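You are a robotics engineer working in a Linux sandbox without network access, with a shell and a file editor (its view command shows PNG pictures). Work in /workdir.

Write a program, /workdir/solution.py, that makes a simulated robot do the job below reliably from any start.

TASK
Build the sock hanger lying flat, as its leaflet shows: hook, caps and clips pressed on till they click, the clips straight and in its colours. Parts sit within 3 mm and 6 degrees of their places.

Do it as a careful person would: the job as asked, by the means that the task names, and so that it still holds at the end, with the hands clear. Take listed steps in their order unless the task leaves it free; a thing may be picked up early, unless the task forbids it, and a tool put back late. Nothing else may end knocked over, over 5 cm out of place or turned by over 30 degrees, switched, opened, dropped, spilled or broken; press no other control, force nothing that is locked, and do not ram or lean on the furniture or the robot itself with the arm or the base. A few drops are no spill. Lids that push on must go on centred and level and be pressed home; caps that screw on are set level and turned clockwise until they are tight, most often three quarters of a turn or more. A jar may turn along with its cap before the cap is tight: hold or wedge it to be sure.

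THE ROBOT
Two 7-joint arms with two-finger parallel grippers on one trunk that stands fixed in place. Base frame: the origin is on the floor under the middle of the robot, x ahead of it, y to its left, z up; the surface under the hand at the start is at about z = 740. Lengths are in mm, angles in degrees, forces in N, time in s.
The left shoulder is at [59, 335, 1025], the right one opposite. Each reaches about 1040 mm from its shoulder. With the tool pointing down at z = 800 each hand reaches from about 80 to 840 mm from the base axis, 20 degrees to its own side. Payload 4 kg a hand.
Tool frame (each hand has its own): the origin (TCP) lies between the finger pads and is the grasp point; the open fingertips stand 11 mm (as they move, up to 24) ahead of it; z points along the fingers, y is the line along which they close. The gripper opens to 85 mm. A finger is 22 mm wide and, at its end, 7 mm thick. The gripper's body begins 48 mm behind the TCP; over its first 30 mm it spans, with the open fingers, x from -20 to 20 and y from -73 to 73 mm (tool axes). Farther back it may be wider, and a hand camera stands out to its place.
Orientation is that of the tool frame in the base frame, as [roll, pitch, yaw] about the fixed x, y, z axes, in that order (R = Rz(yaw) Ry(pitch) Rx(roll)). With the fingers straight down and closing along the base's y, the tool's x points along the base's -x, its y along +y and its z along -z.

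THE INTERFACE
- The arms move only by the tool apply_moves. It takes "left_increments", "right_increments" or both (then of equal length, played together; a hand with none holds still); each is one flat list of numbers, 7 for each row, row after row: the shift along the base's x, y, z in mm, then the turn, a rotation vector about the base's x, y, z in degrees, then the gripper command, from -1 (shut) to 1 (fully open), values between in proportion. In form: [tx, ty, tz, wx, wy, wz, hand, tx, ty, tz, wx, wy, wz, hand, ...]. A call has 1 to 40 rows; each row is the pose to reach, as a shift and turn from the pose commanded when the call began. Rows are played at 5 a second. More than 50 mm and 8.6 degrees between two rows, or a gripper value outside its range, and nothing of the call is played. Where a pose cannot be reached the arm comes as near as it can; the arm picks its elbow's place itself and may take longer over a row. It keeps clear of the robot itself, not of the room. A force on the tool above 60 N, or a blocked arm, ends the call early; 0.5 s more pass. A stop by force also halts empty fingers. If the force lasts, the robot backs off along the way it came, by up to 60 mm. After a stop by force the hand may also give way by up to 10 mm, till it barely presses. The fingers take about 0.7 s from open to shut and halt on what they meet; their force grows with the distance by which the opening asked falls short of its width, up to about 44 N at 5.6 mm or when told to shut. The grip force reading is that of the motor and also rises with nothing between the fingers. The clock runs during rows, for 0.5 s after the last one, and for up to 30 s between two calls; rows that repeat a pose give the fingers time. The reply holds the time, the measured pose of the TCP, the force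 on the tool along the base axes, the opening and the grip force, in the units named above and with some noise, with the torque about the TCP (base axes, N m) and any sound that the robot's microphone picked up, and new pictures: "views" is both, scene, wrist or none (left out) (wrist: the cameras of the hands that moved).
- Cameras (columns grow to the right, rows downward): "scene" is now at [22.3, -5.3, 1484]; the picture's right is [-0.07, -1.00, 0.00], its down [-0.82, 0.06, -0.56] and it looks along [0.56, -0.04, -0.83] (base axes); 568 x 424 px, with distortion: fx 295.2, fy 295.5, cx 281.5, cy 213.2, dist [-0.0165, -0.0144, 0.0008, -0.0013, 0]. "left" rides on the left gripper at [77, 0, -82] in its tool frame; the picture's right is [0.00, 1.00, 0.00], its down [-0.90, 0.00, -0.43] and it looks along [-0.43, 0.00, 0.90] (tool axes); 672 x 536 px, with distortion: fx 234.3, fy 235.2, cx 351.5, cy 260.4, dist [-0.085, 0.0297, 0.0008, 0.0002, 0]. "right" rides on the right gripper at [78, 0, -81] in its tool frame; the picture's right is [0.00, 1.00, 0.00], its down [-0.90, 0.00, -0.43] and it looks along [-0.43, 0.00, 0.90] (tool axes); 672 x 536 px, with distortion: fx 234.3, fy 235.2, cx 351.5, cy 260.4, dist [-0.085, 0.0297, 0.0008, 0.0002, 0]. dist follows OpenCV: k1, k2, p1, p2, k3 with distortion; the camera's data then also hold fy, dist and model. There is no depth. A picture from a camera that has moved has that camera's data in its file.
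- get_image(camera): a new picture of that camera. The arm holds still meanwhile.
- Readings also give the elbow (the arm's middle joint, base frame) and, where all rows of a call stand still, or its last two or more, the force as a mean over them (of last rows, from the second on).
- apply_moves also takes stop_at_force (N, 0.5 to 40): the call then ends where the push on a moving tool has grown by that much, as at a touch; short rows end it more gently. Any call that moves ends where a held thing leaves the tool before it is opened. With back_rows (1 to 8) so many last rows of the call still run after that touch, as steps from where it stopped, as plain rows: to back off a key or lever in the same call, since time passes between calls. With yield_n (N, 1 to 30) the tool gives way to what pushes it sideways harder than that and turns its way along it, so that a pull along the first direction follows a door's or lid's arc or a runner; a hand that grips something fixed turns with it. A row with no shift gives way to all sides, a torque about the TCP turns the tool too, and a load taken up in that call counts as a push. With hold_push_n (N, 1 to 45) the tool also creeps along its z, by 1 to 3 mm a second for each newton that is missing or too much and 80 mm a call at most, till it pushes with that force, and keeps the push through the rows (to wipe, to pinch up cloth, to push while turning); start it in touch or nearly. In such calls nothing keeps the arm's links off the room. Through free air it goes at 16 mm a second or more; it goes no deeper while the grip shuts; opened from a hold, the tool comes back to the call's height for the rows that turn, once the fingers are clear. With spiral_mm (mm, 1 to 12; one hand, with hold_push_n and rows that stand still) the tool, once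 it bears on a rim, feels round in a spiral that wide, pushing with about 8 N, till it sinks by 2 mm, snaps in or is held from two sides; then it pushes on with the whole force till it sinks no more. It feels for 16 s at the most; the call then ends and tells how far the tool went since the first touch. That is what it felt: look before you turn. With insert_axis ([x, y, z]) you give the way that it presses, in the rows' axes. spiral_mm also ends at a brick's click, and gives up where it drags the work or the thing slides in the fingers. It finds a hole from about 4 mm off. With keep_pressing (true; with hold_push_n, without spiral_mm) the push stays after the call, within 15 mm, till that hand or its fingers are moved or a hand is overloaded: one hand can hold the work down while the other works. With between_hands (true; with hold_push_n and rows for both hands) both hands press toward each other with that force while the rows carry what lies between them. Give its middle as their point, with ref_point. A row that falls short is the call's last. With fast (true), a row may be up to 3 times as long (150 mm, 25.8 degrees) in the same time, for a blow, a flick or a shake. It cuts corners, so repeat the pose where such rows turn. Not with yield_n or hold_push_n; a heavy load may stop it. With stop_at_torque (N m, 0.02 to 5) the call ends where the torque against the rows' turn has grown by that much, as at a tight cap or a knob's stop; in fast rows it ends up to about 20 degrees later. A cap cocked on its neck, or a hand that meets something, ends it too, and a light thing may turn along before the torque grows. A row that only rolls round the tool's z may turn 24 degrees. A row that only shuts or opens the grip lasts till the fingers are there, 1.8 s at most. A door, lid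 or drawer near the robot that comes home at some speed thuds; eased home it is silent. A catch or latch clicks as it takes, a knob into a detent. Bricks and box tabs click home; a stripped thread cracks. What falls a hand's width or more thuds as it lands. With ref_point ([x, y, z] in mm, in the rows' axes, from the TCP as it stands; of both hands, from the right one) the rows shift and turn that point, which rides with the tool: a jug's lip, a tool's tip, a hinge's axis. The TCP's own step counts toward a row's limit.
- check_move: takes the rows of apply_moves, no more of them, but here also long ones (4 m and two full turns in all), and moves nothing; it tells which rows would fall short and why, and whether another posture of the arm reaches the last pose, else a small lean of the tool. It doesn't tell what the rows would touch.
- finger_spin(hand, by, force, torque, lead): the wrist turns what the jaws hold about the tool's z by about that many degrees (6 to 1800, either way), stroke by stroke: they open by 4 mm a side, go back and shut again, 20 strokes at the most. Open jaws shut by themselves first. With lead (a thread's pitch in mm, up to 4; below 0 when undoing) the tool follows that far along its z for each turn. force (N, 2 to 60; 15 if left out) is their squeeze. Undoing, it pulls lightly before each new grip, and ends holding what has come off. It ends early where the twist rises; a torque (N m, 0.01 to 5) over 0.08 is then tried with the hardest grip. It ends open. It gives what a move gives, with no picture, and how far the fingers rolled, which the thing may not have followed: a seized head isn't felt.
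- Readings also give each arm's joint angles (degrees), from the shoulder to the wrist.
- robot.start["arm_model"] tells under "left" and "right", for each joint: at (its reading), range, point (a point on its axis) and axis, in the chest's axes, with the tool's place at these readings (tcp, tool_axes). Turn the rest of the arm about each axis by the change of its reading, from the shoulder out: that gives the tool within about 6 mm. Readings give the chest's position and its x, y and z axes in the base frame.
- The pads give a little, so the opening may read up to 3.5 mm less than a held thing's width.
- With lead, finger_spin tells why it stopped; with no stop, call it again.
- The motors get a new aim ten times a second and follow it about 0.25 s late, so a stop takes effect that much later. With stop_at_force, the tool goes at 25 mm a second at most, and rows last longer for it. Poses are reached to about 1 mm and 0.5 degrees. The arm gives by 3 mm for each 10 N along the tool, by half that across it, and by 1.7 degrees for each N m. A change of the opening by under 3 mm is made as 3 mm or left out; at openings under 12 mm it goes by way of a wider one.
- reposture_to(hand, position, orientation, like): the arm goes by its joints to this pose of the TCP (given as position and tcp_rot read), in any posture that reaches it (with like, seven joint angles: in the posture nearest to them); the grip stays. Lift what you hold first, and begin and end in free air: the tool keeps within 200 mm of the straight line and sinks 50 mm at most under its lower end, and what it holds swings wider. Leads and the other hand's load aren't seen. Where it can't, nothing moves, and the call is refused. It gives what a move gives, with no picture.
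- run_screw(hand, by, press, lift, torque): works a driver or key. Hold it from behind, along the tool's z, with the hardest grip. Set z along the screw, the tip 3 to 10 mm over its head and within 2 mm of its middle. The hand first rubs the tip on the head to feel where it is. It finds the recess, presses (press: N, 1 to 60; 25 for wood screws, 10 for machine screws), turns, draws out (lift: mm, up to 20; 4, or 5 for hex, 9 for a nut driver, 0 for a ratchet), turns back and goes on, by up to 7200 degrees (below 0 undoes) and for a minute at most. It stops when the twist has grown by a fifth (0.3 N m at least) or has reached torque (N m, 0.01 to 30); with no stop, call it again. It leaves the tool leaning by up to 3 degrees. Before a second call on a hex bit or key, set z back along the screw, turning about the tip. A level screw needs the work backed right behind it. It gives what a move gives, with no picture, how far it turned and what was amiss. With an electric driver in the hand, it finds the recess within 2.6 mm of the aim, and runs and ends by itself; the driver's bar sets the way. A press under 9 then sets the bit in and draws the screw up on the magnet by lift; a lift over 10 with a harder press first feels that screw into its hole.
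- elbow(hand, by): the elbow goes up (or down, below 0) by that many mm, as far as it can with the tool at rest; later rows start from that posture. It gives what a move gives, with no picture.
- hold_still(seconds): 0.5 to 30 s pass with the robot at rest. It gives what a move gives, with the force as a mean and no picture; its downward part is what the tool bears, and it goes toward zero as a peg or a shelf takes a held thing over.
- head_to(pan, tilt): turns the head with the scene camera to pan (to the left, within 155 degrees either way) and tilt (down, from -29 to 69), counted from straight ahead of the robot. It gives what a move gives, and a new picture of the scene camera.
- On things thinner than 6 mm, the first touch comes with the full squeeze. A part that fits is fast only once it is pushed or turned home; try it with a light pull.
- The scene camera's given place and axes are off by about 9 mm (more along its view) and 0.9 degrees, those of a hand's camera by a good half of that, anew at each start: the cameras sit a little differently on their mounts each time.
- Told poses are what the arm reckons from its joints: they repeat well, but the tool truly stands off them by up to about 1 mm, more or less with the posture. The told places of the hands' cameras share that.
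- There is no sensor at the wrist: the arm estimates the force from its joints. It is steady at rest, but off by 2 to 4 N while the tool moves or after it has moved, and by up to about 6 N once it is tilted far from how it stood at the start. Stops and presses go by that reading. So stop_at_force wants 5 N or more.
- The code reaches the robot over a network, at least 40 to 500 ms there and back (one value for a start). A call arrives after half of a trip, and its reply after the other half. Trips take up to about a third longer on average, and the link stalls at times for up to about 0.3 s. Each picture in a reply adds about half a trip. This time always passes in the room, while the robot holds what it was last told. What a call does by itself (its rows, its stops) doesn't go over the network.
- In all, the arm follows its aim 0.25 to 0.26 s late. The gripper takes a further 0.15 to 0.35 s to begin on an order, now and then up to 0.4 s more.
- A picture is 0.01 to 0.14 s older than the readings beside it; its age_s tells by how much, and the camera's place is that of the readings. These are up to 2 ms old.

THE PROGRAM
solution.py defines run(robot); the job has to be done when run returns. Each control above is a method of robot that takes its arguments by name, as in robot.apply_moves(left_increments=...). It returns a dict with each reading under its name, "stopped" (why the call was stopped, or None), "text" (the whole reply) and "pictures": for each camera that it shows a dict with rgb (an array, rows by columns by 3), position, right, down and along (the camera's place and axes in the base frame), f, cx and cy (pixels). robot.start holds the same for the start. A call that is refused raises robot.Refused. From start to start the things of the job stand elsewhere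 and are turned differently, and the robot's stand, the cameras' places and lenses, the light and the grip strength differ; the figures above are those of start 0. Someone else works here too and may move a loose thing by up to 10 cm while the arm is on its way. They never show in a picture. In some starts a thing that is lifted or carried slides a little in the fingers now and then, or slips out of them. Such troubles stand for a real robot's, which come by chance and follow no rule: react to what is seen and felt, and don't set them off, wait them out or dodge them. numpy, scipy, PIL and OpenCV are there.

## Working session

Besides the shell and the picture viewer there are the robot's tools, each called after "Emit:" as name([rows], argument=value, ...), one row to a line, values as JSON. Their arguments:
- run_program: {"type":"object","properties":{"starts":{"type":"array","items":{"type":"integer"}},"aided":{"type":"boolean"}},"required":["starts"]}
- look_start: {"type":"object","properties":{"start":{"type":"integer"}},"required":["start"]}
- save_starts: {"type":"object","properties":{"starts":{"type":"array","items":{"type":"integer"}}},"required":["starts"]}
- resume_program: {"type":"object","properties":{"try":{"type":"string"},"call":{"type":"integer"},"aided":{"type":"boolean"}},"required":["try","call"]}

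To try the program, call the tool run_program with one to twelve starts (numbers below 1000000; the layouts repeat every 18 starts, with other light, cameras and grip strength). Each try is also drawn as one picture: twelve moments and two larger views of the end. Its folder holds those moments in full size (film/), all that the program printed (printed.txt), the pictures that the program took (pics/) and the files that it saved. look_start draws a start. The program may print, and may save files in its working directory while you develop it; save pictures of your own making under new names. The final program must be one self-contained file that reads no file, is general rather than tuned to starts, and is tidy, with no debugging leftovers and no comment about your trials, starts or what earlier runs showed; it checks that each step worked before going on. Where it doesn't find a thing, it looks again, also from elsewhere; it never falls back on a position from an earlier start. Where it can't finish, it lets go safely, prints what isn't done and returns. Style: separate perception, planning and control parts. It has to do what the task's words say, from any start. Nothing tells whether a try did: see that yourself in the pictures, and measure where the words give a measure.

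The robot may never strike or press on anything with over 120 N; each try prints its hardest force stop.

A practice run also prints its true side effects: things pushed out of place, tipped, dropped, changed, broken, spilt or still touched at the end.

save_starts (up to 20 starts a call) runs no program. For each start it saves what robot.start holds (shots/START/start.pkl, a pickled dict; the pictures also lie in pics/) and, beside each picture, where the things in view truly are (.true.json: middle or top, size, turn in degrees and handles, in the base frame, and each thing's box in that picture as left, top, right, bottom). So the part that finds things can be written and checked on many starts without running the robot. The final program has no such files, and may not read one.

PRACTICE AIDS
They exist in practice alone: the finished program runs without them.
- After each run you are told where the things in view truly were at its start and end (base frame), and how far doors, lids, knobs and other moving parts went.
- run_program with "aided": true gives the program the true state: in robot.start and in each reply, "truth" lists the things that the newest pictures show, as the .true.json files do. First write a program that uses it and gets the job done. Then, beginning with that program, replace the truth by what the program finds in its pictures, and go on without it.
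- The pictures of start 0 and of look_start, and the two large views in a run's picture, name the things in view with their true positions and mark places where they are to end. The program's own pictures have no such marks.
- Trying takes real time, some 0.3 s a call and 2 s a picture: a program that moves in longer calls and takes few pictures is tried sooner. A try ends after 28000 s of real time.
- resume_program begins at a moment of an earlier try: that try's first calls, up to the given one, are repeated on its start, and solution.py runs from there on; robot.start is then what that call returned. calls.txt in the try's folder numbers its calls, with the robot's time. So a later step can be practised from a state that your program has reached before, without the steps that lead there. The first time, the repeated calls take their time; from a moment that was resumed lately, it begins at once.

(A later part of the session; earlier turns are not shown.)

```bash
cd /workdir && cat src/40_kinematics.py
```

```text
# ======================================================================================
# Planning: the arm's reach and the room
# ======================================================================================

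CAMERA_IN_TOOL = np.array([77.0, 0.0, -82.0])
WRIST_IN_TOOL = np.array([0.0, 0.0, -310.0])
HAND_BALLS = np.array([  # x, y, z in the tool frame and radius
    [0, 0, 5, 22], [0, 30, -20, 22], [0, -30, -20, 22], [0, 52, -60, 23], [0, -52, -60, 23],
    [0, 0, -90, 42], [77, 0, -92, 34], [0, 0, -150, 48], [0, 0, -230, 48], [0, 0, -310, 55]], float)
ELBOW_RADIUS = 80.0
JOINT_MARGIN = np.array([8.0, 6.0, 8.0, 3.0, 8.0, 4.0, 8.0])
LEAST_ELBOW_BEND, LEAST_WRIST_BEND = 18.0, 14.0
JOINT_STIFFNESS = np.array([930.0] * 4 + [415.0] * 3)  # N m per radian
GIVE_ALONG, GIVE_ACROSS, GIVE_AROUND = 0.32, 0.06, 1.2  # of the hand itself: mm per N, and degrees per N m
ROW_SHIFT, ROW_TURN = 45.0, 8.0


class Kinematics:
    """One arm's joints, and how they move when the tool is led along a path."""

    def __init__(self, start, side):
        model, chest = start['arm_model'][side], np.array(start['chest position'])
        self.zero = np.array(model['at'], float)
        self.points = np.array(model['point']) + chest
        self.axes = np.array(model['axis']) / np.linalg.norm(model['axis'], axis=1)[:, None]
        self.cross = np.array([np.cross(np.eye(3), axis) for axis in self.axes])
        self.tool = shift(*(np.array(model['tcp']) + chest))
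        self.tool[:3, :3] = Rotation.from_matrix(np.array(model['tool_axes']).T).as_matrix()
        limits = np.array(model['range'])
        self.low, self.high = limits[:, 0] + JOINT_MARGIN, limits[:, 1] - JOINT_MARGIN
        self.low[3], self.low[5] = LEAST_ELBOW_BEND, LEAST_WRIST_BEND
        self.shoulder = self.points[1]

    def forward(self, joints):
        """The tool's pose, a point on each joint's axis, and the Jacobian (m and rad)."""
        angles = np.radians(joints - self.zero)[:, None, None]
        turns = np.eye(3) + np.sin(angles) * self.cross + (1 - np.cos(angles)) * self.cross @ self.cross
        pose, points, axes = np.eye(4), np.empty((7, 3)), np.empty((7, 3))
        for i, (point, rotation) in enumerate(zip(self.points, turns)):
            points[i], axes[i] = pose[:3, :3] @ point + pose[:3, 3], pose[:3, :3] @ self.axes[i]
            pose[:3, :3] = pose[:3, :3] @ rotation
            pose[:3, 3] = points[i] - pose[:3, :3] @ point
        pose = pose @ self.tool
        return pose, points, np.vstack([np.cross(axes, pose[:3, 3] - points).T / 1000, axes.T])

    def follow(self, joints, goal):
        """The joints after the least motion that brings the tool to a near pose, or None."""
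        for _ in range(8):
            pose, _, jacobian = self.forward(joints)
            twist = goal[:3, :3] @ pose[:3, :3].T
            error = np.r_[(goal[:3, 3] - pose[:3, 3]) / 1000, (twist - twist.T)[[2, 0, 1], [1, 2, 0]] / 2]
            if np.abs(error).max() < 1e-3:
                return joints
            step = np.linalg.solve(jacobian @ jacobian.T + 1e-5 * np.eye(6), error)
            joints = joints + np.degrees(jacobian.T @ step)
        return None

    def give(self, joints, lever):
        """The shift and turn that have to be asked of the tool for each newton of push down at a lever."""
        pose, _, jacobian = self.forward(joints)
        torque, along = np.cross(lever / 1000, -UP), -pose[2, 2] * pose[:3, 2]
        motion = jacobian @ (jacobian.T @ np.r_[-UP, torque] / JOINT_STIFFNESS)
        return (motion[:3] * 1000 + GIVE_ALONG * along - GIVE_ACROSS * (UP + along),
                np.degrees(motion[3:]) + GIVE_AROUND * torque)

    def swivel(self, joints):
        """How far the elbow has swung to the left of its highest place."""
        points = self.forward(joints)[1]
        reach = points[5] - points[1]
        left = np.cross(UP, reach)
        top = np.cross(reach, left)
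        elbow = points[3] - points[1]
        return np.degrees(np.arctan2(elbow @ left / np.linalg.norm(left), elbow @ top / np.linalg.norm(top)))

    def with_swivel(self, joints, swivel):
        """The joints that hold the tool still while the elbow swings to this angle, or None."""
        pose = self.forward(joints)[0]
        for _ in range(30):
            now = self.swivel(joints)
            if abs(swivel - now) < 1:
                return joints
            idle = np.linalg.svd(self.forward(joints)[2])[2][-1]
            step = (swivel - now) / (self.swivel(joints + idle) - now)
            joints = self.follow(joints + idle * np.clip(step, -10, 10), pose)
            if joints is None:
                break
        return None

    def path(self, joints, start, goal, row_shift=ROW_SHIFT):
        """Evenly spaced poses to the goal, turning the way round that the wrist allows."""
        yaws = [heading(pose @ DOWN) for pose in (start, goal)]
        tilts = [rotation_vector(turn(z=-yaw) @ pose @ DOWN) for yaw, pose in zip(yaws, (start, goal))]
        reaches = [apply(pose, WRIST_IN_TOOL) - self.shoulder for pose in (start, goal)]
        swing = wrap(np.degrees(np.arctan2(reaches[1][1], reaches[1][0]) - np.arctan2(reaches[0][1], reaches[0][0])))
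        sense = -np.sign(self.axes[6] @ self.tool[:3, 2])
        spin = wrap(yaws[1] - yaws[0])
        if abs(spin) > 20:
            spin = min((spin - 360, spin, spin + 360), key=lambda s: abs(joints[6] + sense * (s - swing)))
        travel = goal[:3, 3] - start[:3, 3]
        count = int(np.ceil(max(1, np.linalg.norm(travel) / row_shift,
                                (abs(spin) + np.linalg.norm(tilts[1] - tilts[0])) / ROW_TURN)))
        return [shift(*(start[:3, 3] + s * travel)) @ turn(z=yaws[0] + s * spin)
                @ turn(*(tilts[0] + s * (tilts[1] - tilts[0]))) @ DOWN for s in np.arange(1, count + 1) / count]

    def rehearse(self, joints, goals, room, spare=0.0):
        """The joints after passing through the goals, or None if a limit or the room is in the way."""
        pose = self.forward(joints)[0]
        low, high = np.minimum(self.low + spare, joints - 2), np.maximum(self.high - spare, joints + 2)
        least = min(spare, self.clearance(joints, room) - 2)
        for goal in goals:
            for pose in self.path(joints, pose, goal):
                joints = self.follow(joints, pose)
                if joints is None or np.any(joints < low) or np.any(joints > high):
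                    return None
                if self.clearance(joints, room) < least:
                    return None
        return joints

    def clearance(self, joints, room):
        pose, points, _ = self.forward(joints)
        balls = np.vstack([np.c_[apply(pose, HAND_BALLS[:, :3]), HAND_BALLS[:, 3]],
                           np.c_[[(points[3] + points[5]) / 2, points[3]], [ELBOW_RADIUS] * 2],
                           np.c_[apply(pose, room.load), np.zeros(len(room.load))]])
        return room.clearance(balls[:, :3], balls[:, 3])


@dataclass
class Room:
    """What an arm has to keep clear of: the walls at the table's sides, the leaflet and the other hand."""
    middle: float = 0.0
    half_width: float = 500.0
    leaflet: np.ndarray = None  # the middle of its lower edge; x points to its back, y along the edge
    leaflet_width: float = TABLE_WIDTH
    other_hand: np.ndarray = None
    load: np.ndarray = field(default_factory=lambda: np.zeros((0, 3)))  # points of a held part, in the tool frame

    def clearance(self, centres, radii):
        gaps = self.half_width - np.abs(centres[:, 1] - self.middle)
        if self.other_hand is not None:
            apart = centres - self.other_hand
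            gaps = np.minimum(gaps, np.linalg.norm(np.c_[apart[:, :2], np.minimum(apart[:, 2], 0)], axis=1) - 110)
        if self.leaflet is not None:
            x, y, z = apply(inverse(self.leaflet), centres).T
            lean = np.radians(LEAFLET_LEAN)
            outside = np.array([z * np.sin(lean) - x * np.cos(lean), np.abs(y) - self.leaflet_width / 2,
                                z - LEAFLET_HEIGHT * np.cos(lean)])
            gaps = np.minimum(gaps, np.linalg.norm(np.maximum(outside, 0), axis=0))
        return float((gaps - radii).min() - 6)


class Reach:
    """Finds the ways by which one arm gets to poses."""
    SWING_HEIGHT = 880.0  # the elbow is swung only with the hand this high
    LONGEST, EASY = 718.0, (460.0, 650.0)  # distances from the shoulder to the wrist

    def __init__(self, kinematics, side):
        self.kinematics, self.outward = kinematics, 1 if side == 'left' else -1
        self.room, self.known = Room(), {}
        self.neutral = shift(500, 260 * self.outward, self.SWING_HEIGHT) @ tool_axes(0, 0)
        joints = kinematics.zero
        for pose in kinematics.path(joints, kinematics.tool, self.neutral):
            joints = kinematics.with_swivel(kinematics.follow(joints, pose), 0)
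        self.postures = [kinematics.with_swivel(joints, swivel) for swivel in (0, 15, -15)]

    @property
    def parking(self):
        """Where the hand waits while the other works."""
        aside = min(400, self.outward * self.room.middle + self.room.half_width - 140)
        return shift(250, self.outward * aside, 1000) @ tool_axes(0, 0)

    def set_room(self, **changes):
        self.room, self.known = replace(self.room, **changes), {}

    def stretch(self, wrists):
        return np.linalg.norm(wrists - self.kinematics.shoulder, axis=-1)

    def strain(self, wrists):
        """How far wrist places lie outside the easy range."""
        stretch = self.stretch(wrists)
        return np.maximum(0, np.maximum(self.EASY[0] - stretch, stretch - self.EASY[1]))

    def allows(self, pose, rise=50.0):
        """Whether the hand can come down to a pose from above."""
        if self.stretch(apply(pose, WRIST_IN_TOOL)) > self.LONGEST:
            return False
        key = (*np.round(pose[:3, 3] / 3), *np.round(pose[:3, :3] * 40).ravel(), rise)
            self.known[key] = any(self.kinematics.rehearse(joints, [shift(z=rise) @ pose, pose], self.room, 4) is not None
                                  for joints in self.postures)

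    def route(self, joints, goals, then, load):
        """Legs to the goals, from which the arm can then go on, or None.

        A leg is a list of poses, and the joints to which the elbow is swung before it or None.
        """
        kinematics, room = self.kinematics, replace(self.room, load=load)

        def onward(joints, legs, swivels):
            for swivel in swivels:
                start = joints if swivel is None else kinematics.with_swivel(joints, swivel)
                if start is None or kinematics.clearance(start, room) < min(0, kinematics.clearance(joints, room)):
                    continue
                end = kinematics.rehearse(start, legs[0] + (then if len(legs) == 1 else []), room)
                if end is None or swivel is None and len(legs) == 1 and abs(kinematics.swivel(end)) > 30:
                    continue
                rest = onward(end, legs[1:], (None, 0, 15, -15, 30, -30)) if len(legs) > 1 else []
                if rest is not None:
                    return [(None if swivel is None else start, legs[0])] + rest
            return None

        pose = kinematics.forward(joints)[0]
        high = at_height(pose, max(pose[2, 3], self.SWING_HEIGHT))
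        for legs in ([goals], [[high], goals], [[self.neutral], goals], [[high], [self.neutral], goals]):
            route = onward(joints, legs, [None])
            if route:
                return route
        return None

    def viewpoints(self, point, gap, yaw, pitch, roll=0.0, ray=-27.0):
        """Poses from which the camera sees a point from that far, along a ray that many degrees off the fingers."""
        outward = np.r_[(point - self.kinematics.shoulder)[:2], 0]
        for lean in (0, 10, -10, 20, -20, 30):
            axes = turn(*np.cross(outward, UP) * lean / np.linalg.norm(outward)) @ tool_axes(yaw, pitch, roll)
            sight = CAMERA_IN_TOOL + gap * np.array([np.sin(np.radians(ray)), 0, np.cos(np.radians(ray))])
            yield shift(*(point - apply(axes, sight))) @ axes
```

```bash
cd /workdir && cat src/44_plan.py
```

```text
# ======================================================================================
# Planning: grasps, and which part goes where next
# ======================================================================================

FINGER = np.array([[x, y, -back] for x in np.linspace(-11, 11, 9)
                   for y, back in ((0, 0), (3.5, 0), (7.5, 0), (7.5, 9), (9, 18), (19, 31), (30, 45))])
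BODY = np.array([[x, y, z] for x in (-20, 0, 20) for y, z in ((0, -47), (40, -47), (40, -24), (58, -55), (75, -85))]
                + [[x, y, z] for x, z in ((55, -82), (100, -66), (110, -90)) for y in (0, 24)], float)
CARRY_HEIGHT = 42.0  # of anything's lowest point above the board
RELEASE_GAP = 9.0  # by how much the fingers open to let go
MOUNT_PITCHES = (12, 20, 4, -6, 28)
MOUNT_HOLDS = {  # how far along a part it is held for mounting, how high the fingertips are and how wide it is there
    'hook': (0.0, 7.3, 15.0), 'link': (0.0, 2.5, 12.0), 'cap': (0.0, 2.0, 16.0), 'clip': (-22.0, 2.7, 18.6)}
SQUARING_HOLDS = {'hook': (52.0, 4.0, 51.6), 'link': (0.0, 2.5, 12.0), 'clip': (-52.0, 4.0, 15.5)}
STATIONS = {  # where else it can be held, across its length
    'frame': [(0, -22), (0, 22)], 'bar': [(0, -46), (0, 46), (0, -93), (0, 93)], 'hook': [(0, 0), (52, 0)],
    'link': [(0, 0), (12, 0), (-12, 0)], 'clip': [(-24, 0), (-44, 0), (-58, 0)], 'cap': [(0, 0)]}
HOVERS = {  # where a held part waits beside its seat, so that the camera sees both: ahead and outward
    'hook': (-60, 0), 'link': (-40, 35), 'cap': (0, 25), 'clip': (-16, 0)}
HOVER_HEIGHT = 22.0
STRAIGHT, SQUARE = 2.2, 1.2  # a part is straightened if it is more askew; the bar, if it lies farther aside
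TIP_BY_PITCH, TIP_BY_ROLL = 76.0, 55.0  # how far a cap or a long part is tipped before it falls the rest of the way
CAP_TIPPING_PITCHES = (50, 50 - TIP_BY_PITCH)
GRASP_PITCHES, GRASP_ROLLS = (8, -4, 20, -16, 32, -28, 42), (0, 10, 15, 19, 24)  # a leaning hand reaches farther
GRASP_GAPS = ((13, 13), (8, 8), (5, 5), (3, 13), (13, 3), (3, 3))  # between a part and the fingers as they come down
SNUG_GAP = 6.0  # the least that they add up to


@lru_cache(maxsize=200)
def hand_points(width, opening, margin=0.0):
    """Points on the hand's underside while its fingers go from one opening to another."""
    half = np.vstack([FINGER * [1 + margin / 11, 1, 1] + [0, gap / 2, finger_reach(gap)]
                      for gap in np.linspace(width, opening + 2 * margin, 4)] + [BODY])
    return np.vstack([half, half * [1, -1, 1]])


def headroom(relief, tool, points):
    points = apply(tool, points)
    return float((points[:, 2] - relief.at(points)).min())


def fingers_on(point, pitch, width, yaw=0.0, roll=0.0):
    """The tool's pose with the pads on both sides of a point and their lowest corner at its height."""
    sense = 1.0 if pitch >= 0 else -1.0
    return (shift(*point) @ turn(z=yaw) @ turn(x=roll) @ shift(-sense * 11 * max(0.0, 1 - abs(pitch) / 45))
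            @ tool_axes(0, pitch) @ shift(sense * 11, 0, -finger_reach(width)))


def mount_hold(kind, pitch):
    """The tool's pose in the axes of a part that it is to mount."""
    along, height, width = MOUNT_HOLDS[kind]
    tool = fingers_on((along, 0, height), pitch, width)
    if kind == 'clip':  # as near to the eye as the rail lets the fingers come
        tool = shift(-RAIL_WIDTH / 2 - 1.7 - apply(tool, [11, 0, finger_reach(width)])[0]) @ tool
    return tool


def hover_pose(slot, place):
    ahead, outward = HOVERS[slot.kind]
    return place @ shift(ahead, outward * np.sign(slot.seat[1, 3]), HOVER_HEIGHT)


@dataclass
class Hold:
    """How the hand works on a mounted part, in the axes of its place."""
    tool: np.ndarray
    opening: float = 0.0
    point: np.ndarray = None  # where the fingertips bear


def pressing_holds(kind):
    """Holds in which the shut fingertips rest on a part, as near to its pin as they can without touching that."""
    if kind == 'cap':
        return [Hold(fingers_on((0, 0, 12), pitch, 0), point=12 * UP) for pitch in (0, 8, 16, 24)]
    sense, pitches = (1, (10, 20, 30)) if kind == 'hook' else (-1, (-8, -2, 4))
    tools = [shift(sense * (5.8 + 4 * max(0.0, sense * np.tan(np.radians(pitch)))), 0, 14)
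             @ tool_axes(0, pitch) @ shift(sense * 11, 0, -finger_reach(0)) for pitch in pitches]
    return [Hold(tool, point=apply(tool, [-11 * np.sign(pitch), 0, finger_reach(0)]))
            for tool, pitch in zip(tools, pitches)]


def squaring_holds(kind, askew):
    """Holds from which shutting the fingers turns a part straight."""
    along, height, width = SQUARING_HOLDS[kind]
    lever = abs(along) + 11 + (RAIL_SPACING / 2 if kind == 'link' else 0)
    opening = min(FULL_OPENING, width + 8 + 2 * lever * np.sin(np.radians(abs(askew))))
    return [Hold(fingers_on((along, 0, height), pitch, width), opening) for pitch in MOUNT_PITCHES]


def sits_well(error):
    """Whether a part lies within what the job allows."""
    return error is not None and np.hypot(*error[:2, 3]) < 3 and abs(heading(error)) < 6


def nearer_side(point):
    return 'left' if point[1] > 0 else 'right'


class PinSearch:
    """Where to try next for a pin that was missed: the likeliest place that no touch has ruled out."""
    STEP, SCATTER, CAPTURE = 0.1, 1.1, 0.9

    def __init__(self):
        self.offsets = TopView((0, 0, 0), (4, 4), self.STEP).points
        self.odds = np.exp(-np.linalg.norm(self.offsets, axis=2) / self.SCATTER)

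    def next_offset(self):
        odds = cv2.GaussianBlur(self.odds, (0, 0), 0.6 * self.CAPTURE / self.STEP)
        return self.offsets[np.unravel_index(np.argmax(odds), odds.shape)]

    def missed(self, offset):
        self.odds *= 0.02 + ramp(np.linalg.norm((self.offsets - offset)[..., :2], axis=2), self.CAPTURE, 0.6)


def alike_poses(part):
    """The poses in which a part would look as it does."""
    turns = range(0, 360, 30) if part.kind == 'cap' and part.rest != 1 else (0, 180) if (
        part.kind == 'link' and part.rest == 0) else (0,)
    axis = part.lean[:3, 2]
    return sorted((turned_about(part.pose, part.middle, axis * angle) for angle in turns),
                  key=lambda pose: abs(replace(part, pose=pose).yaw))


def squared(pose, point, across):
    """A part's pose after the jaws have turned its nearest axis onto the line along which they close."""
    cosines = across @ pose[:3, :3]
    nearest = np.argmax(np.abs(cosines))
    twist = np.cross(pose[:3, nearest] * np.sign(cosines[nearest]), across)
    return turned_about(pose, point, np.degrees(twist / np.sinc(np.arcsin(min(1.0, np.linalg.norm(twist))) / np.pi)))


def tipped(part, tips):
    """The attitude in which a part is let go, as it lay or tipped toward upright, and the rest in which it lands."""
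    if not tips:
        return RESTS[part.kind][part.rest], part.rest
    vector = rotation_vector(RESTS[part.kind][part.rest])
    angle = np.linalg.norm(vector)
    axis, square = vector / angle, 90 * round(angle / 90)
    if part.kind == 'cap':
        axis = np.abs(axis)
    landed = turn(*axis * (square - 90))
    return (turn(*axis * (square - (TIP_BY_PITCH if part.kind == 'cap' else TIP_BY_ROLL))),
            int(np.argmax([np.trace(inverse(rest) @ landed) for rest in RESTS[part.kind]])))


def landing(part, tips, level):
    """The pose and the rest in which a part comes to lie that is let go as tipped() has it."""
    attitude, rest = tipped(part, tips)
    return lying(part.kind, rest, *part.middle[:2], heading(part.pose @ inverse(attitude)), level), rest


def next_hold(kind, rest, yaw):
    """About how the hand will come for a part that lies with its middle over the origin."""
    if rest == 0 and kind in MOUNT_HOLDS:
        return lying(kind, rest, 0, 0, yaw, 0) @ mount_hold(kind, MOUNT_PITCHES[0])
    return fingers_on((0, 0, 2), CAP_TIPPING_PITCHES[1] if kind == 'cap' else 0, 16, yaw)


@dataclass
class Grasp:
    part: Part
    tool: np.ndarray
    grip: np.ndarray  # the part's pose in the tool frame once the jaws have shut
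    width: float
    opening: float
    tips: bool = False  # whether the part is to be tipped toward upright

    def holds(self, width):
        """Whether shut fingers that stand so wide apart have the part between them."""
        return width > max(3.0, self.width / 2 - 2)

    @property
    def sink(self):
        """How much higher the hand has to stay till its fingers are nearly shut, if one hangs lower."""
        return (self.opening - self.width - SNUG_GAP) / 2 * abs(self.tool[2, 1])


@dataclass
class Plan:
    side: str
    grasp: Grasp
    slot: Slot = None  # where the part is mounted
    target: np.ndarray = None  # or else its pose when it is let go


def mount_grasps(part, pitch, relief):
    """Grasps from which an upright part can go straight onto its pin."""
    width = MOUNT_HOLDS[part.kind][2]
    for pose in alike_poses(part):
        pose = lying(part.kind, 0, *part.middle[:2], heading(pose), part.middle[2] - MIDDLES[part.kind][2])
        tool = pose @ mount_hold(part.kind, pitch)
        for gap in (16, 10, SNUG_GAP):
            if headroom(relief, tool, hand_points(width, width + gap, 1.5)) > 1.2:
                yield Grasp(part, tool, inverse(tool) @ pose, width, width + gap)
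                break


def any_grasps(part, relief, tips=False, roll=0):
    """All grasps that move a part as it lies, or that tip it, the best first."""
    kind, rated = part.kind, []
    pitches = GRASP_PITCHES if not tips else CAP_TIPPING_PITCHES if kind == 'cap' else (0, 14, -14)
    attitudes = list(itertools.product(pitches, {roll, -roll}))
    stations = [(0, 0)] * (kind == 'bar') + STATIONS[kind]
    for pose, (rank, station) in itertools.product(alike_poses(part)[:12], enumerate(stations)):
        yaw = replace(part, pose=pose).yaw + (90 if kind in ('frame', 'bar') else 0)
        axes = shift(*apply(pose, [*station, MIDDLES[kind][2]])) @ turn(z=yaw)
        points = apply(inverse(axes) @ pose, CLOUDS[kind])
        points = points[(np.abs(points[:, 0]) < 10) & (np.abs(points[:, 1]) < 28)]
        width = float(np.ptp(points[:, 1]))
        middle = apply(axes, [0, (points[:, 1].min() + points[:, 1].max()) / 2, 0])
        bottom, top = axes[2, 3] + points[:, 2].min(), axes[2, 3] + points[:, 2].max()
        lowest = bottom + (7.5 if tips and kind != 'cap' else -2.0)
        for flip, (order, (pitch, roll)) in itertools.product((0, 180), enumerate(attitudes)):
            centred = fingers_on((*middle[:2], 0), pitch, width, yaw + flip, roll)
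            slant, held = abs(centred[2, 1]) / 2, squared(pose, middle, centred[:3, 1])
            for left, right in GRASP_GAPS:
                tool = shift(*axes[:3, 1] * (left - right) / 2) @ centred
                room = min(headroom(relief, tool, hand_points(width, width + gap, 1.5)) + slant * (gap - SNUG_GAP)
                           for gap in (left + right, SNUG_GAP))
                height = max((1.0 if roll else 2.0) - room, lowest)
                if top - height > max(3.5, 2 + slant * width):
                    cost = (4 * max(0.0, 7 - top + height) + 15 / left + 15 / right + rank + order / 2
                            + abs(wrap(yaw + flip)) / 90)
                    grip = inverse(shift(z=height) @ centred) @ held
                    rated.append((cost, Grasp(part, shift(z=height) @ tool, grip, width, width + left + right, tips)))
    return [grasp for _, grasp in sorted(rated, key=lambda pair: pair[0])]


def let_go_at(grasp, pose, level):
    """A held part's pose, raised or lowered till it or the opening hand just meets a level."""
    hand = apply(pose @ inverse(grasp.grip), hand_points(grasp.width, grasp.width + RELEASE_GAP))
    return shift(z=level - min(apply(pose, HULLS[grasp.part.kind])[:, 2].min(), hand[:, 2].min() - 1)) @ pose


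class Planner:
    """Chooses the next part, the arm and the grasp, and where the part goes."""
    PLACE_TOLERANCE = {'frame': (12.0, 4.0), 'bar': (3.0, 0.8)}

    def __init__(self, scene, reaches):
        self.scene, self.reaches = scene, reaches

    def in_place(self, rail, slack=1.0):
        """Whether the frame or the bar lies well enough for the next step."""
        offset = inverse(self.scene.place(self.scene.slot_of(rail.kind))) @ rail.pose
        far, askew = slack * np.array(self.PLACE_TOLERANCE[rail.kind])
        return rail.rest == 0 and np.hypot(*offset[:2, 3]) < far and abs(heading(offset)) < askew

    def strayed_rails(self):
        """The frame or the bar if it has left its place before a link holds them together."""
        scene = self.scene
        return [rail for rail in (scene.frame, scene.bar) if rail and not scene.linked
                and scene.slot_of(rail.kind).filled and not self.in_place(rail, 2.5)]

    def crooked(self, errors, inspections):
        """The slots to straighten, with their angles. The bar is squared by turning a link."""
        slack = 1 + 0.3 * (inspections - 1)
        seen = {slot: error for slot, error in errors.items() if error is not None}
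        crooked = [(slot, heading(error)) for slot, error in seen.items()
                   if slot.kind in ('hook', 'clip') and abs(heading(error)) > slack * STRAIGHT]
        shear = seen.get(self.scene.slot_of('bar'), np.eye(4))[1, 3]
        if abs(shear) > slack * SQUARE:
            links = [slot for slot in errors if slot.kind == 'link']
            crooked.append((links[inspections % 2], np.degrees(shear / RAIL_SPACING)))
        return crooked

    def resting_place(self, grasp, side):
        """Where to lay a held part down, out of the way if that can be."""
        for keep_free in ([] if grasp.part.kind in FACES else self.scene.planned(), []):
            target = self.free_spot(grasp, side, keep_free)
            if target is not None:
                return target
        raise Trouble(f'there is no room for the {grasp.part.name}')

    def next_plan(self, slots, side):
        """What to do next toward filling the slots, or None if no part for them is known or can be taken."""
        scene = self.scene
        sides = sorted(SIDES, key=lambda other: other != side)
        loose = sorted(scene.loose, key=lambda part: (part.failures, part not in scene.fresh))
        zone = scene.relief(scene.planned())
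        for part in loose:
            if part.kind not in ('frame', 'bar') and part.failures < 3 and self.crowds(part, zone, slots):
                plan = self.transfer(part, sides, scene.planned())
                if plan:
                    return plan
        pairs = [(part, slot) for part in loose for slot in slots if (part.kind, part.colour) == (slot.kind, slot.colour)]
        for _, equals in itertools.groupby(pairs, key=lambda pair: pair[0].failures):
            equals = sorted(equals, key=lambda pair: (
                pair[0] not in scene.fresh, nearer_side(pair[0].middle) != side,
                np.linalg.norm(pair[0].middle - place_of(scene.place(pair[1])))))
            for plan_for in (self.direct, self.by_way_of_the_board):
                for part, slot in equals:
                    plan = plan_for(part, slot, sides)
                    if plan:
                        return plan
        return None

    def crowds(self, part, zone, slots):
        """Whether a part lies where the hanger is to be, and isn't about to go into it."""
        if part is self.scene.passed_on:
            return False
        return zone.space(apply(part.pose, CLOUDS[part.kind][::5])).min() < 14

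    def direct(self, part, slot, sides):
        """A plan that takes a part straight to its slot."""
        scene, place = self.scene, self.scene.place(slot)
        relief = scene.obstacles(part)
        if part.rest:
            return None
        if slot.kind in ('frame', 'bar'):
            for grasp, side in itertools.product(any_grasps(part, relief)[:40], sides):
                target = let_go_at(grasp, place, scene.level)
                if self.reaches[side].allows(grasp.tool) and self.reaches[side].allows(target @ inverse(grasp.grip)):
                    return Plan(side, grasp, target=target)
            return None
        uncertain = part.kind == 'link' and not relief.on_board(apply(part.pose, HULLS['link'])).all()
        if part.tilt > 3 or uncertain or part.doubted:
            return None
        for pitches, side in itertools.product((MOUNT_PITCHES[:3], MOUNT_PITCHES[3:]), sides):
            reach = self.reaches[side]
            for pitch in pitches:
                grip = inverse(mount_hold(slot.kind, pitch))
                if reach.allows(place @ inverse(grip), 15) and reach.allows(hover_pose(slot, place) @ inverse(grip), 25):
                    for grasp in mount_grasps(part, pitch, relief):
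                        if reach.allows(grasp.tool):
                            return Plan(side, grasp, slot)
        return None

    def by_way_of_the_board(self, part, slot, sides):
        """A plan that lays a part down where and how it is easier to take for its slot."""
        place = self.scene.place(slot)
        taker = nearer_side(place_of(place))
        return self.transfer(part, sorted(sides, key=lambda side: side != taker), [Part(slot.kind, slot.colour, place)]
                             * (slot.kind != 'bar'), taker)

    def transfer(self, part, sides, keep_free, taker=None):
        relief = self.scene.obstacles(part)
        for tips, roll in [(True, 0)] * bool(part.rest) + [(False, roll) for roll in GRASP_ROLLS]:
            grasps = any_grasps(part, relief, tips, roll)
            for some, side in itertools.product((grasps[:12], grasps[12:]), sides):
                for grasp in itertools.islice((grasp for grasp in some if self.reaches[side].allows(grasp.tool)), 6):
                    target = self.free_spot(grasp, side, keep_free, taker)
                    if target is not None:
                        return Plan(side, grasp, target=target)
        return None

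    def free_spot(self, grasp, side, keep_free, taker=None):
        """The pose in which to let a held part go on the board, well within the reach of the arm that takes it next."""
        scene, part, options = self.scene, grasp.part, []
        standing, reserved = scene.obstacles(part), scene.obstacles(part, keep_free)
        attitude, rest = tipped(part, grasp.tips)
        spots = apply(scene.board, TopView((0, 0, 0), (156, 420), 12).points.reshape(-1, 3))
        spots = spots[reserved.space(spots) > 16]
        for yaw in heading(scene.board) + np.arange(-180, 180, 30):
            pose = let_go_at(grasp, turn(z=yaw) @ attitude @ shift(*-np.array(MIDDLES[part.kind], float)), 0.0)
            tool = pose @ inverse(grasp.grip)
            hand = apply(tool, hand_points(grasp.width, grasp.width + RELEASE_GAP))
            footprint = spots[:, None] + apply(lying(part.kind, rest, 0, 0, yaw, 0), CLOUDS[part.kind][::40])
            space = np.minimum(reserved.space(footprint).min(1),
                               standing.space(spots[:, None] + hand[hand[:, 2] < 30][::3]).min(1) + 7)
            again = next_hold(part.kind, rest, yaw)
            cost = (4 * np.maximum(0, 26 - space) + 0.5 * self.reaches[side].strain(spots + apply(tool, WRIST_IN_TOOL))
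                    + self.reaches[taker or side].strain(spots + apply(again, WRIST_IN_TOOL))
                    + 0.15 * abs(yaw) + 0.04 * np.linalg.norm(spots - part.middle, axis=1)
                    + 8 * apply(pose, HULLS[part.kind])[:, 2].min())
            usable = ((space > 12) & standing.on_board(footprint, 8).all(1)
                      & (self.reaches[side].stretch(spots + apply(tool, WRIST_IN_TOOL)) < Reach.LONGEST - 8))
            if apply(pose, HULLS[part.kind])[:, 2].min() < 8:
                options += [(cost[i], shift(*spots[i]) @ pose) for i in np.argsort(cost + 1e6 * ~usable)[[0, 8, 40]]
                            if usable[i]]
        for _, pose in sorted(options, key=lambda option: option[0]):
            if self.reaches[side].allows(pose @ inverse(grasp.grip)):
                return pose
        return None
```

```bash
cd /workdir && cat src/60_arm.py src/62_scout.py
```

```text
# ======================================================================================
# Control: one arm
# ======================================================================================

PRESS_FORCES, TOUCH_FORCE, LET_UP_FORCE = (32, 45), 8, 2


class Arm:
    """Moves one arm, and keeps track of what it reads and holds."""

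    def __init__(self, robot, side):
        self.robot, self.side, self.camera = robot, side, Camera()
        self.kinematics = Kinematics(robot.start, side)
        self.reach = Reach(self.kinematics, side)
        self.clicked, self.grasp = False, None
        self.read(robot.start)
        self.aim, self.opening = self.pose, FULL_OPENING

    def read(self, reply):
        self.pose = shift(*reply[self.side + '_position'])
        self.pose[:3, :3] = Rotation.from_euler('xyz', reply[self.side + '_tcp_rot'], degrees=True).as_matrix()
        self.joints = np.array(reply[self.side + '_joint angles'], float)
        self.width = reply[self.side + '_width']
        self.clicked |= any(sound in str(reply.get('heard')) for sound in ('snap', 'click'))

    @property
    def held(self):
        """The part in the fingers, where it is now."""
        return self.grasp and replace(self.grasp.part, pose=self.pose @ self.grasp.grip)

    def look(self):
        return View(self.robot.get_image(camera=self.side)['pictures'][self.side], self.camera, self.pose, self.width)

    def play(self, poses, **options):
        """Plays poses as rows. Returns why the arm stopped early, or None."""
        grip = float(np.clip(2 * self.opening / FULL_OPENING - 1, -1, 1))
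        stopped = None
        while poses and not stopped:
            rows = []
            for pose in poses[:40]:
                twist = rotation_vector(pose @ inverse(self.aim))
                if rows and np.linalg.norm(twist) > 165:
                    break
                rows.append([*(pose[:3, 3] - self.aim[:3, 3]), *twist, grip])
            reply = self.robot.apply_moves(**{self.side + '_increments': np.ravel(rows).tolist()}, **options)
            self.read(reply)
            self.aim, poses = poses[len(rows) - 1], poses[len(rows):]
            stopped = reply['stopped'] or ('out of reach' if 'out of reach' in reply['text'] else None)
        # The next rows count from here, which makes up for the arm's steady lag but not for its scatter.
        self.aim = self.pose if stopped or 'hold_push_n' in options else halfway(self.aim, self.pose)
        return stopped

    def rows(self, goals, row_shift=ROW_SHIFT):
        """Poses through the goals; the arm dwells at each, so that it cuts no corner."""
        poses, joints = [self.aim], self.joints
        for goal in goals:
            leg = self.kinematics.path(joints, poses[-1], goal, row_shift)
            poses += leg + [goal] * (1 if goal is goals[-1] else 2)
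            for pose in leg if goal is not goals[-1] else ():
                followed = self.kinematics.follow(joints, pose)
                joints = joints if followed is None else followed
        return poses[1:]

    def move(self, *goals, row_shift=ROW_SHIFT):
        """Goes straight through the goals in free air."""
        stopped = self.play(self.rows(goals, row_shift))
        if stopped:
            raise Trouble(f'the {self.side} arm was stopped: {stopped}')

    def try_going(self, *goals, then=()):
        """Goes to the goals by a way that leaves the arm able to go on. Returns whether there is one."""
        load = apply(self.grasp.grip, HULLS[self.grasp.part.kind][::4]) if self.grasp else np.zeros((0, 3))
        route = self.reach.route(self.joints, list(goals), list(then), load)
        for posture, leg in route or ():
            if posture is not None:
                angles = Rotation.from_matrix(self.pose[:3, :3]).as_euler('xyz', degrees=True)
                self.read(self.robot.reposture_to(hand=self.side, position=self.pose[:3, 3].tolist(),
                                                  orientation=angles.tolist(), like=posture.tolist()))
                self.aim = self.pose
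            self.move(*leg)
        return route is not None

    def go(self, *goals, then=()):
        if not self.try_going(*goals, then=then):
            raise Trouble(f'the {self.side} arm finds no way')

    def raised(self, pose, level):
        """A pose, lifted till the hand and its load are clear of all that lies on the board."""
        points = hand_points(0, FULL_OPENING)
        if self.grasp:
            points = np.vstack([points, apply(self.grasp.grip, HULLS[self.grasp.part.kind])])
        return shift(z=max(0.0, level + CARRY_HEIGHT - apply(pose, points)[:, 2].min())) @ pose

    def set_opening(self, opening):
        self.opening = opening
        self.play([self.aim])

    def settle(self, goal):
        """Goes to a near pose, and once more from a little higher if it wasn't reached closely."""
        self.move(goal, row_shift=12)
        if distance(self.pose, goal) > 0.6:
            self.move(shift(z=4) @ goal, goal)

    def lower(self, goal, row_shift):
        """Goes toward a goal till something is touched. Returns how far above the goal the hand stays."""
        stopped = self.play(self.rows([goal], row_shift), stop_at_force=TOUCH_FORCE)
        if stopped and 'force' not in stopped:
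            raise Trouble(f'the {self.side} arm was stopped: {stopped}')
        return self.pose[2, 3] - goal[2, 3]

    def press(self, point):
        """Pushes straight down at a point that the hand is touching, harder till it clicks, and lets up.

        The arm bends aside under the load, so it is led against that bend: else it would drag the work along.
        """
        travel, twist = self.kinematics.give(self.joints, point - place_of(self.pose))
        axis, load = travel / np.linalg.norm(travel), TOUCH_FORCE / 2
        for force in (*PRESS_FORCES, LET_UP_FORCE):
            if self.clicked and force > load:
                continue
            turns = np.outer(np.minimum(np.arange(1, 9) / 4, 1), twist * (force - load) / -axis[2])
            poses = [turned_about(self.aim, place_of(self.aim), vector) for vector in turns]
            if self.play(poses, hold_push_n=force, insert_axis=axis.tolist()):
                return
            load = force


class Arms:
    """The two arms: one works while the other is parked."""

    def __init__(self, robot):
        self.both = {side: Arm(robot, side) for side in SIDES}
        self.working = self.both['right']

    def __iter__(self):
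        """The working arm, then the other."""
        return iter(sorted(self.both.values(), key=lambda arm: arm is not self.working))

    def set_room(self, **changes):
        for arm in self:
            arm.reach.set_room(**changes)

    def park(self):
        self.working.go(self.working.reach.parking)

    def use(self, side):
        if side != self.working.side:
            self.park()
            self.working = self.both[side]
        return self.working


# ======================================================================================
# Control: taking the cameras to where they see what is needed
# ======================================================================================

INSPECTION_STOPS = np.array([[85, 0, 0], [-40, 85, 0], [-40, -85, 0], [-125, -85, 0], [-125, 85, 0]])  # frame's axes


class Scout:
    """Builds up the scene and keeps it up to date."""

    def __init__(self, arms):
        self.arms, self.scene, self.searches = arms, None, 0

    def view_of(self, point, gap, yaws=(0,), pitch=12.0, roll=0.0, ray=-27.0):
        """A picture of a point by the working hand, or None if it can't get there."""
        arm = self.arms.working
        arm.opening = FULL_OPENING
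        for yaw in yaws:
            for pose in arm.reach.viewpoints(np.asarray(point, float), gap, yaw, pitch, roll, ray):
                if arm.try_going(arm.raised(pose, self.scene.level)):
                    return arm.look()
        return None

    def view_by_either(self, *arguments, **options):
        for arm in self.arms:
            self.arms.use(arm.side)
            view = self.view_of(*arguments, **options)
            if view:
                return view
        return None

    def find_workplace(self):
        for ahead, pitch in ((380, 20), (420, 35), (400, 5)):
            views = []
            for arm in self.arms:
                arm.go(shift(ahead, 280 * arm.reach.outward, 1000) @ tool_axes(0, pitch))
                views.append(arm.look())
            board = find_board(views)
            if board is None:
                continue
            for view in views:
                view.camera.cast = measure_cast(view, board)
            frame = find_rail(views, board, 'frame', 'white')
            if frame is not None:
                return Scene(board, 40.0, frame)
        raise Trouble('the board with the frame is nowhere to be seen')

    def survey(self, side):
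        """Looks over one half of the table, and learns from the frame how that hand's camera sits."""
        scene, arm = self.scene, self.arms.use(side)
        outward, first_mount = arm.reach.outward, arm.camera.mount
        for _ in range(3):
            views = [self.view_of(apply(scene.board, [ahead, 280 * outward, 0]), 330, pitch=pitch, ray=-pitch)
                     for ahead, pitch in ((-30, 0), (70, 15))]
            views += [self.view_of(apply(scene.frame.pose, [25, 0, 10]), gap, [yaw * outward], 10, roll * outward, -10)
                      for gap, yaw, roll in ((250, -70, 0), (250, 60, 0), (220, 0, -25), (160, 0, 0), (300, 0, 0))]
            views = [view for view in views if view]
            frame, found = calibrate(views, scene.frame.pose)
            if found > 0.8:
                arm.camera.calibrated = True
                scene.frame.pose = frame
                return views
            arm.camera.mount = first_mount
            frame = find_rail(views[-1:], scene.board, 'frame', 'white')
            scene.frame.pose = scene.frame.pose if frame is None else frame
        raise Trouble(f"the {side} camera's pictures of the frame don't agree")

    def read_leaflet(self):
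        """Finds the leaflet and reads the clips' colours from it."""
        scene = self.scene
        for aside in (0, -120, 120):
            view = self.view_of(apply(scene.board, [190, aside, 0]), 260, pitch=18, ray=0)
            scene.leaflet = view and find_leaflet(view, scene.board)
            if scene.leaflet is None:
                continue
            self.arms.set_room(leaflet=scene.leaflet, leaflet_width=LEAFLET_WIDTH + 20)
            scene.observe(view, apply(scene.board, [190, aside, 0]), 250)
            plan = apply(scene.leaflet, on_leaflet(PLAN_MIDDLE, 30.0))
            for arm, gap in itertools.product(self.arms, (180, 160, 200)):
                self.arms.use(arm.side)
                view = self.view_of(plan, gap, [heading(scene.leaflet)], pitch=20, ray=5)
                leaflet = view and find_leaflet(view, scene.board)
                colours = leaflet is not None and read_colours(view, leaflet)
                if colours:
                    return colours
        raise Trouble("the leaflet can't be read")

    def explore(self):
        """Finds the board, the leaflet and the parts."""
        scene = self.scene = self.find_workplace()
        self.arms.set_room(middle=scene.board[1, 3], half_width=TABLE_WIDTH / 2 - 10,
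                           leaflet=scene.board @ shift(BOARD_DEPTH / 2 + 40, 0, -BOARD_THICKNESS))
        for arm, other in itertools.permutations(self.arms):
            arm.reach.set_room(other_hand=place_of(other.reach.parking) + [30, 0, 0])
        views, levels = [], []
        for side in SIDES:
            views += self.survey(side)
            levels.append(scene.frame.pose[2, 3] + FACE_SEEMS_LOWER)
        scene.board = level_fit(views, BOARD, 'wood', at_height(scene.board, np.mean(levels)), [10, 5, 3])[0]
        scene.rim = find_rim(views, scene.board)
        scene.frame.pose = at_height(scene.frame.pose, scene.level)
        scene.steps = building_steps(*self.read_leaflet())
        for view in views:
            height = view.pose[2, 3] - scene.level
            if height > 270:
                scene.observe(view, place_of(view.pose), 0.95 * height)
        scene.fresh = []

    def look_around(self, point, gap, radius, yaw=0.0):
        """Brings what is known around a point up to date. Returns the picture, or None."""
        view = self.view_of(point, gap, yaw + np.array([0, 45, -45, 90, -90, 180]))
        if view:
            self.scene.observe(view, point, radius)
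        return view

    def look_at(self, part, yaw):
        if part is self.scene.frame:
            self.review()
            self.scene.fresh = [part]
        elif not self.look_around(part.middle, 290 if part.kind == 'bar' else 185, 110, yaw):
            raise Trouble(f"the {part.name} can't be seen")

    def review(self):
        """Looks at the whole work from above."""
        scene = self.scene
        middle = apply(scene.frame.pose, [-40, 0, 0])
        for gap, yaw in ((290, 0), (350, 30), (350, -30)):
            view = self.view_by_either(middle, gap, [yaw, yaw + 45, yaw - 45], pitch=10, ray=-18)
            if view and scene.locate_work(view):
                scene.observe(view, middle, 240)
                return
        raise Trouble("the work can't be found")

    def search(self, first_stops, is_enough):
        """Goes over the table, each time from elsewhere, till enough is known. Returns whether it is."""
        self.searches += 1
        stops = [apply(self.scene.board, [x, y, 0]) for y in (0, 220, 440, -220, -440) for x in (-120, 20, 170)]
        for point in first_stops + stops:
            self.arms.use(nearer_side(point))
            self.look_around(point, 250 - 25 * (self.searches % 3), 170, yaw=40 * (self.searches % 3 - 1))
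            if is_enough():
                return True
        return False

    def inspect(self):
        """Looks closely at the built hanger. Returns how each part lies in its place: None if it isn't seen there."""
        scene, errors, shears = self.scene, {}, []
        stops = apply(scene.frame.pose, INSPECTION_STOPS)
        nearest = {slot: np.argmin(np.linalg.norm(stops - apply(scene.place(slot), MIDDLES[slot.kind]), axis=1))
                   for slot in scene.slots if slot.kind not in FACES}
        for number, stop in enumerate(stops):
            view = self.view_by_either(stop, 200, heading(scene.frame.pose) + np.array([0, 30, -30]), ray=-12)
            slots = [slot for slot in nearest if nearest[slot] == number]
            found = {rail.kind: scene.track(view, rail) if view else 0.0 for rail in (scene.frame, scene.bar)}
            if min(found[slot.base] for slot in slots) < 0.5:
                raise Trouble('the work has moved')
            if min(found.values()) > 0.7 and any(slot.kind == 'link' for slot in slots):
                shears.append(inverse(scene.place(scene.slot_of('bar'))) @ scene.bar.pose)
            errors.update({slot: scene.seat_error(view, slot) for slot in slots})
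        errors[scene.slot_of('bar')] = halfway(shears[0], shears[-1]) if shears else None
        return errors
```

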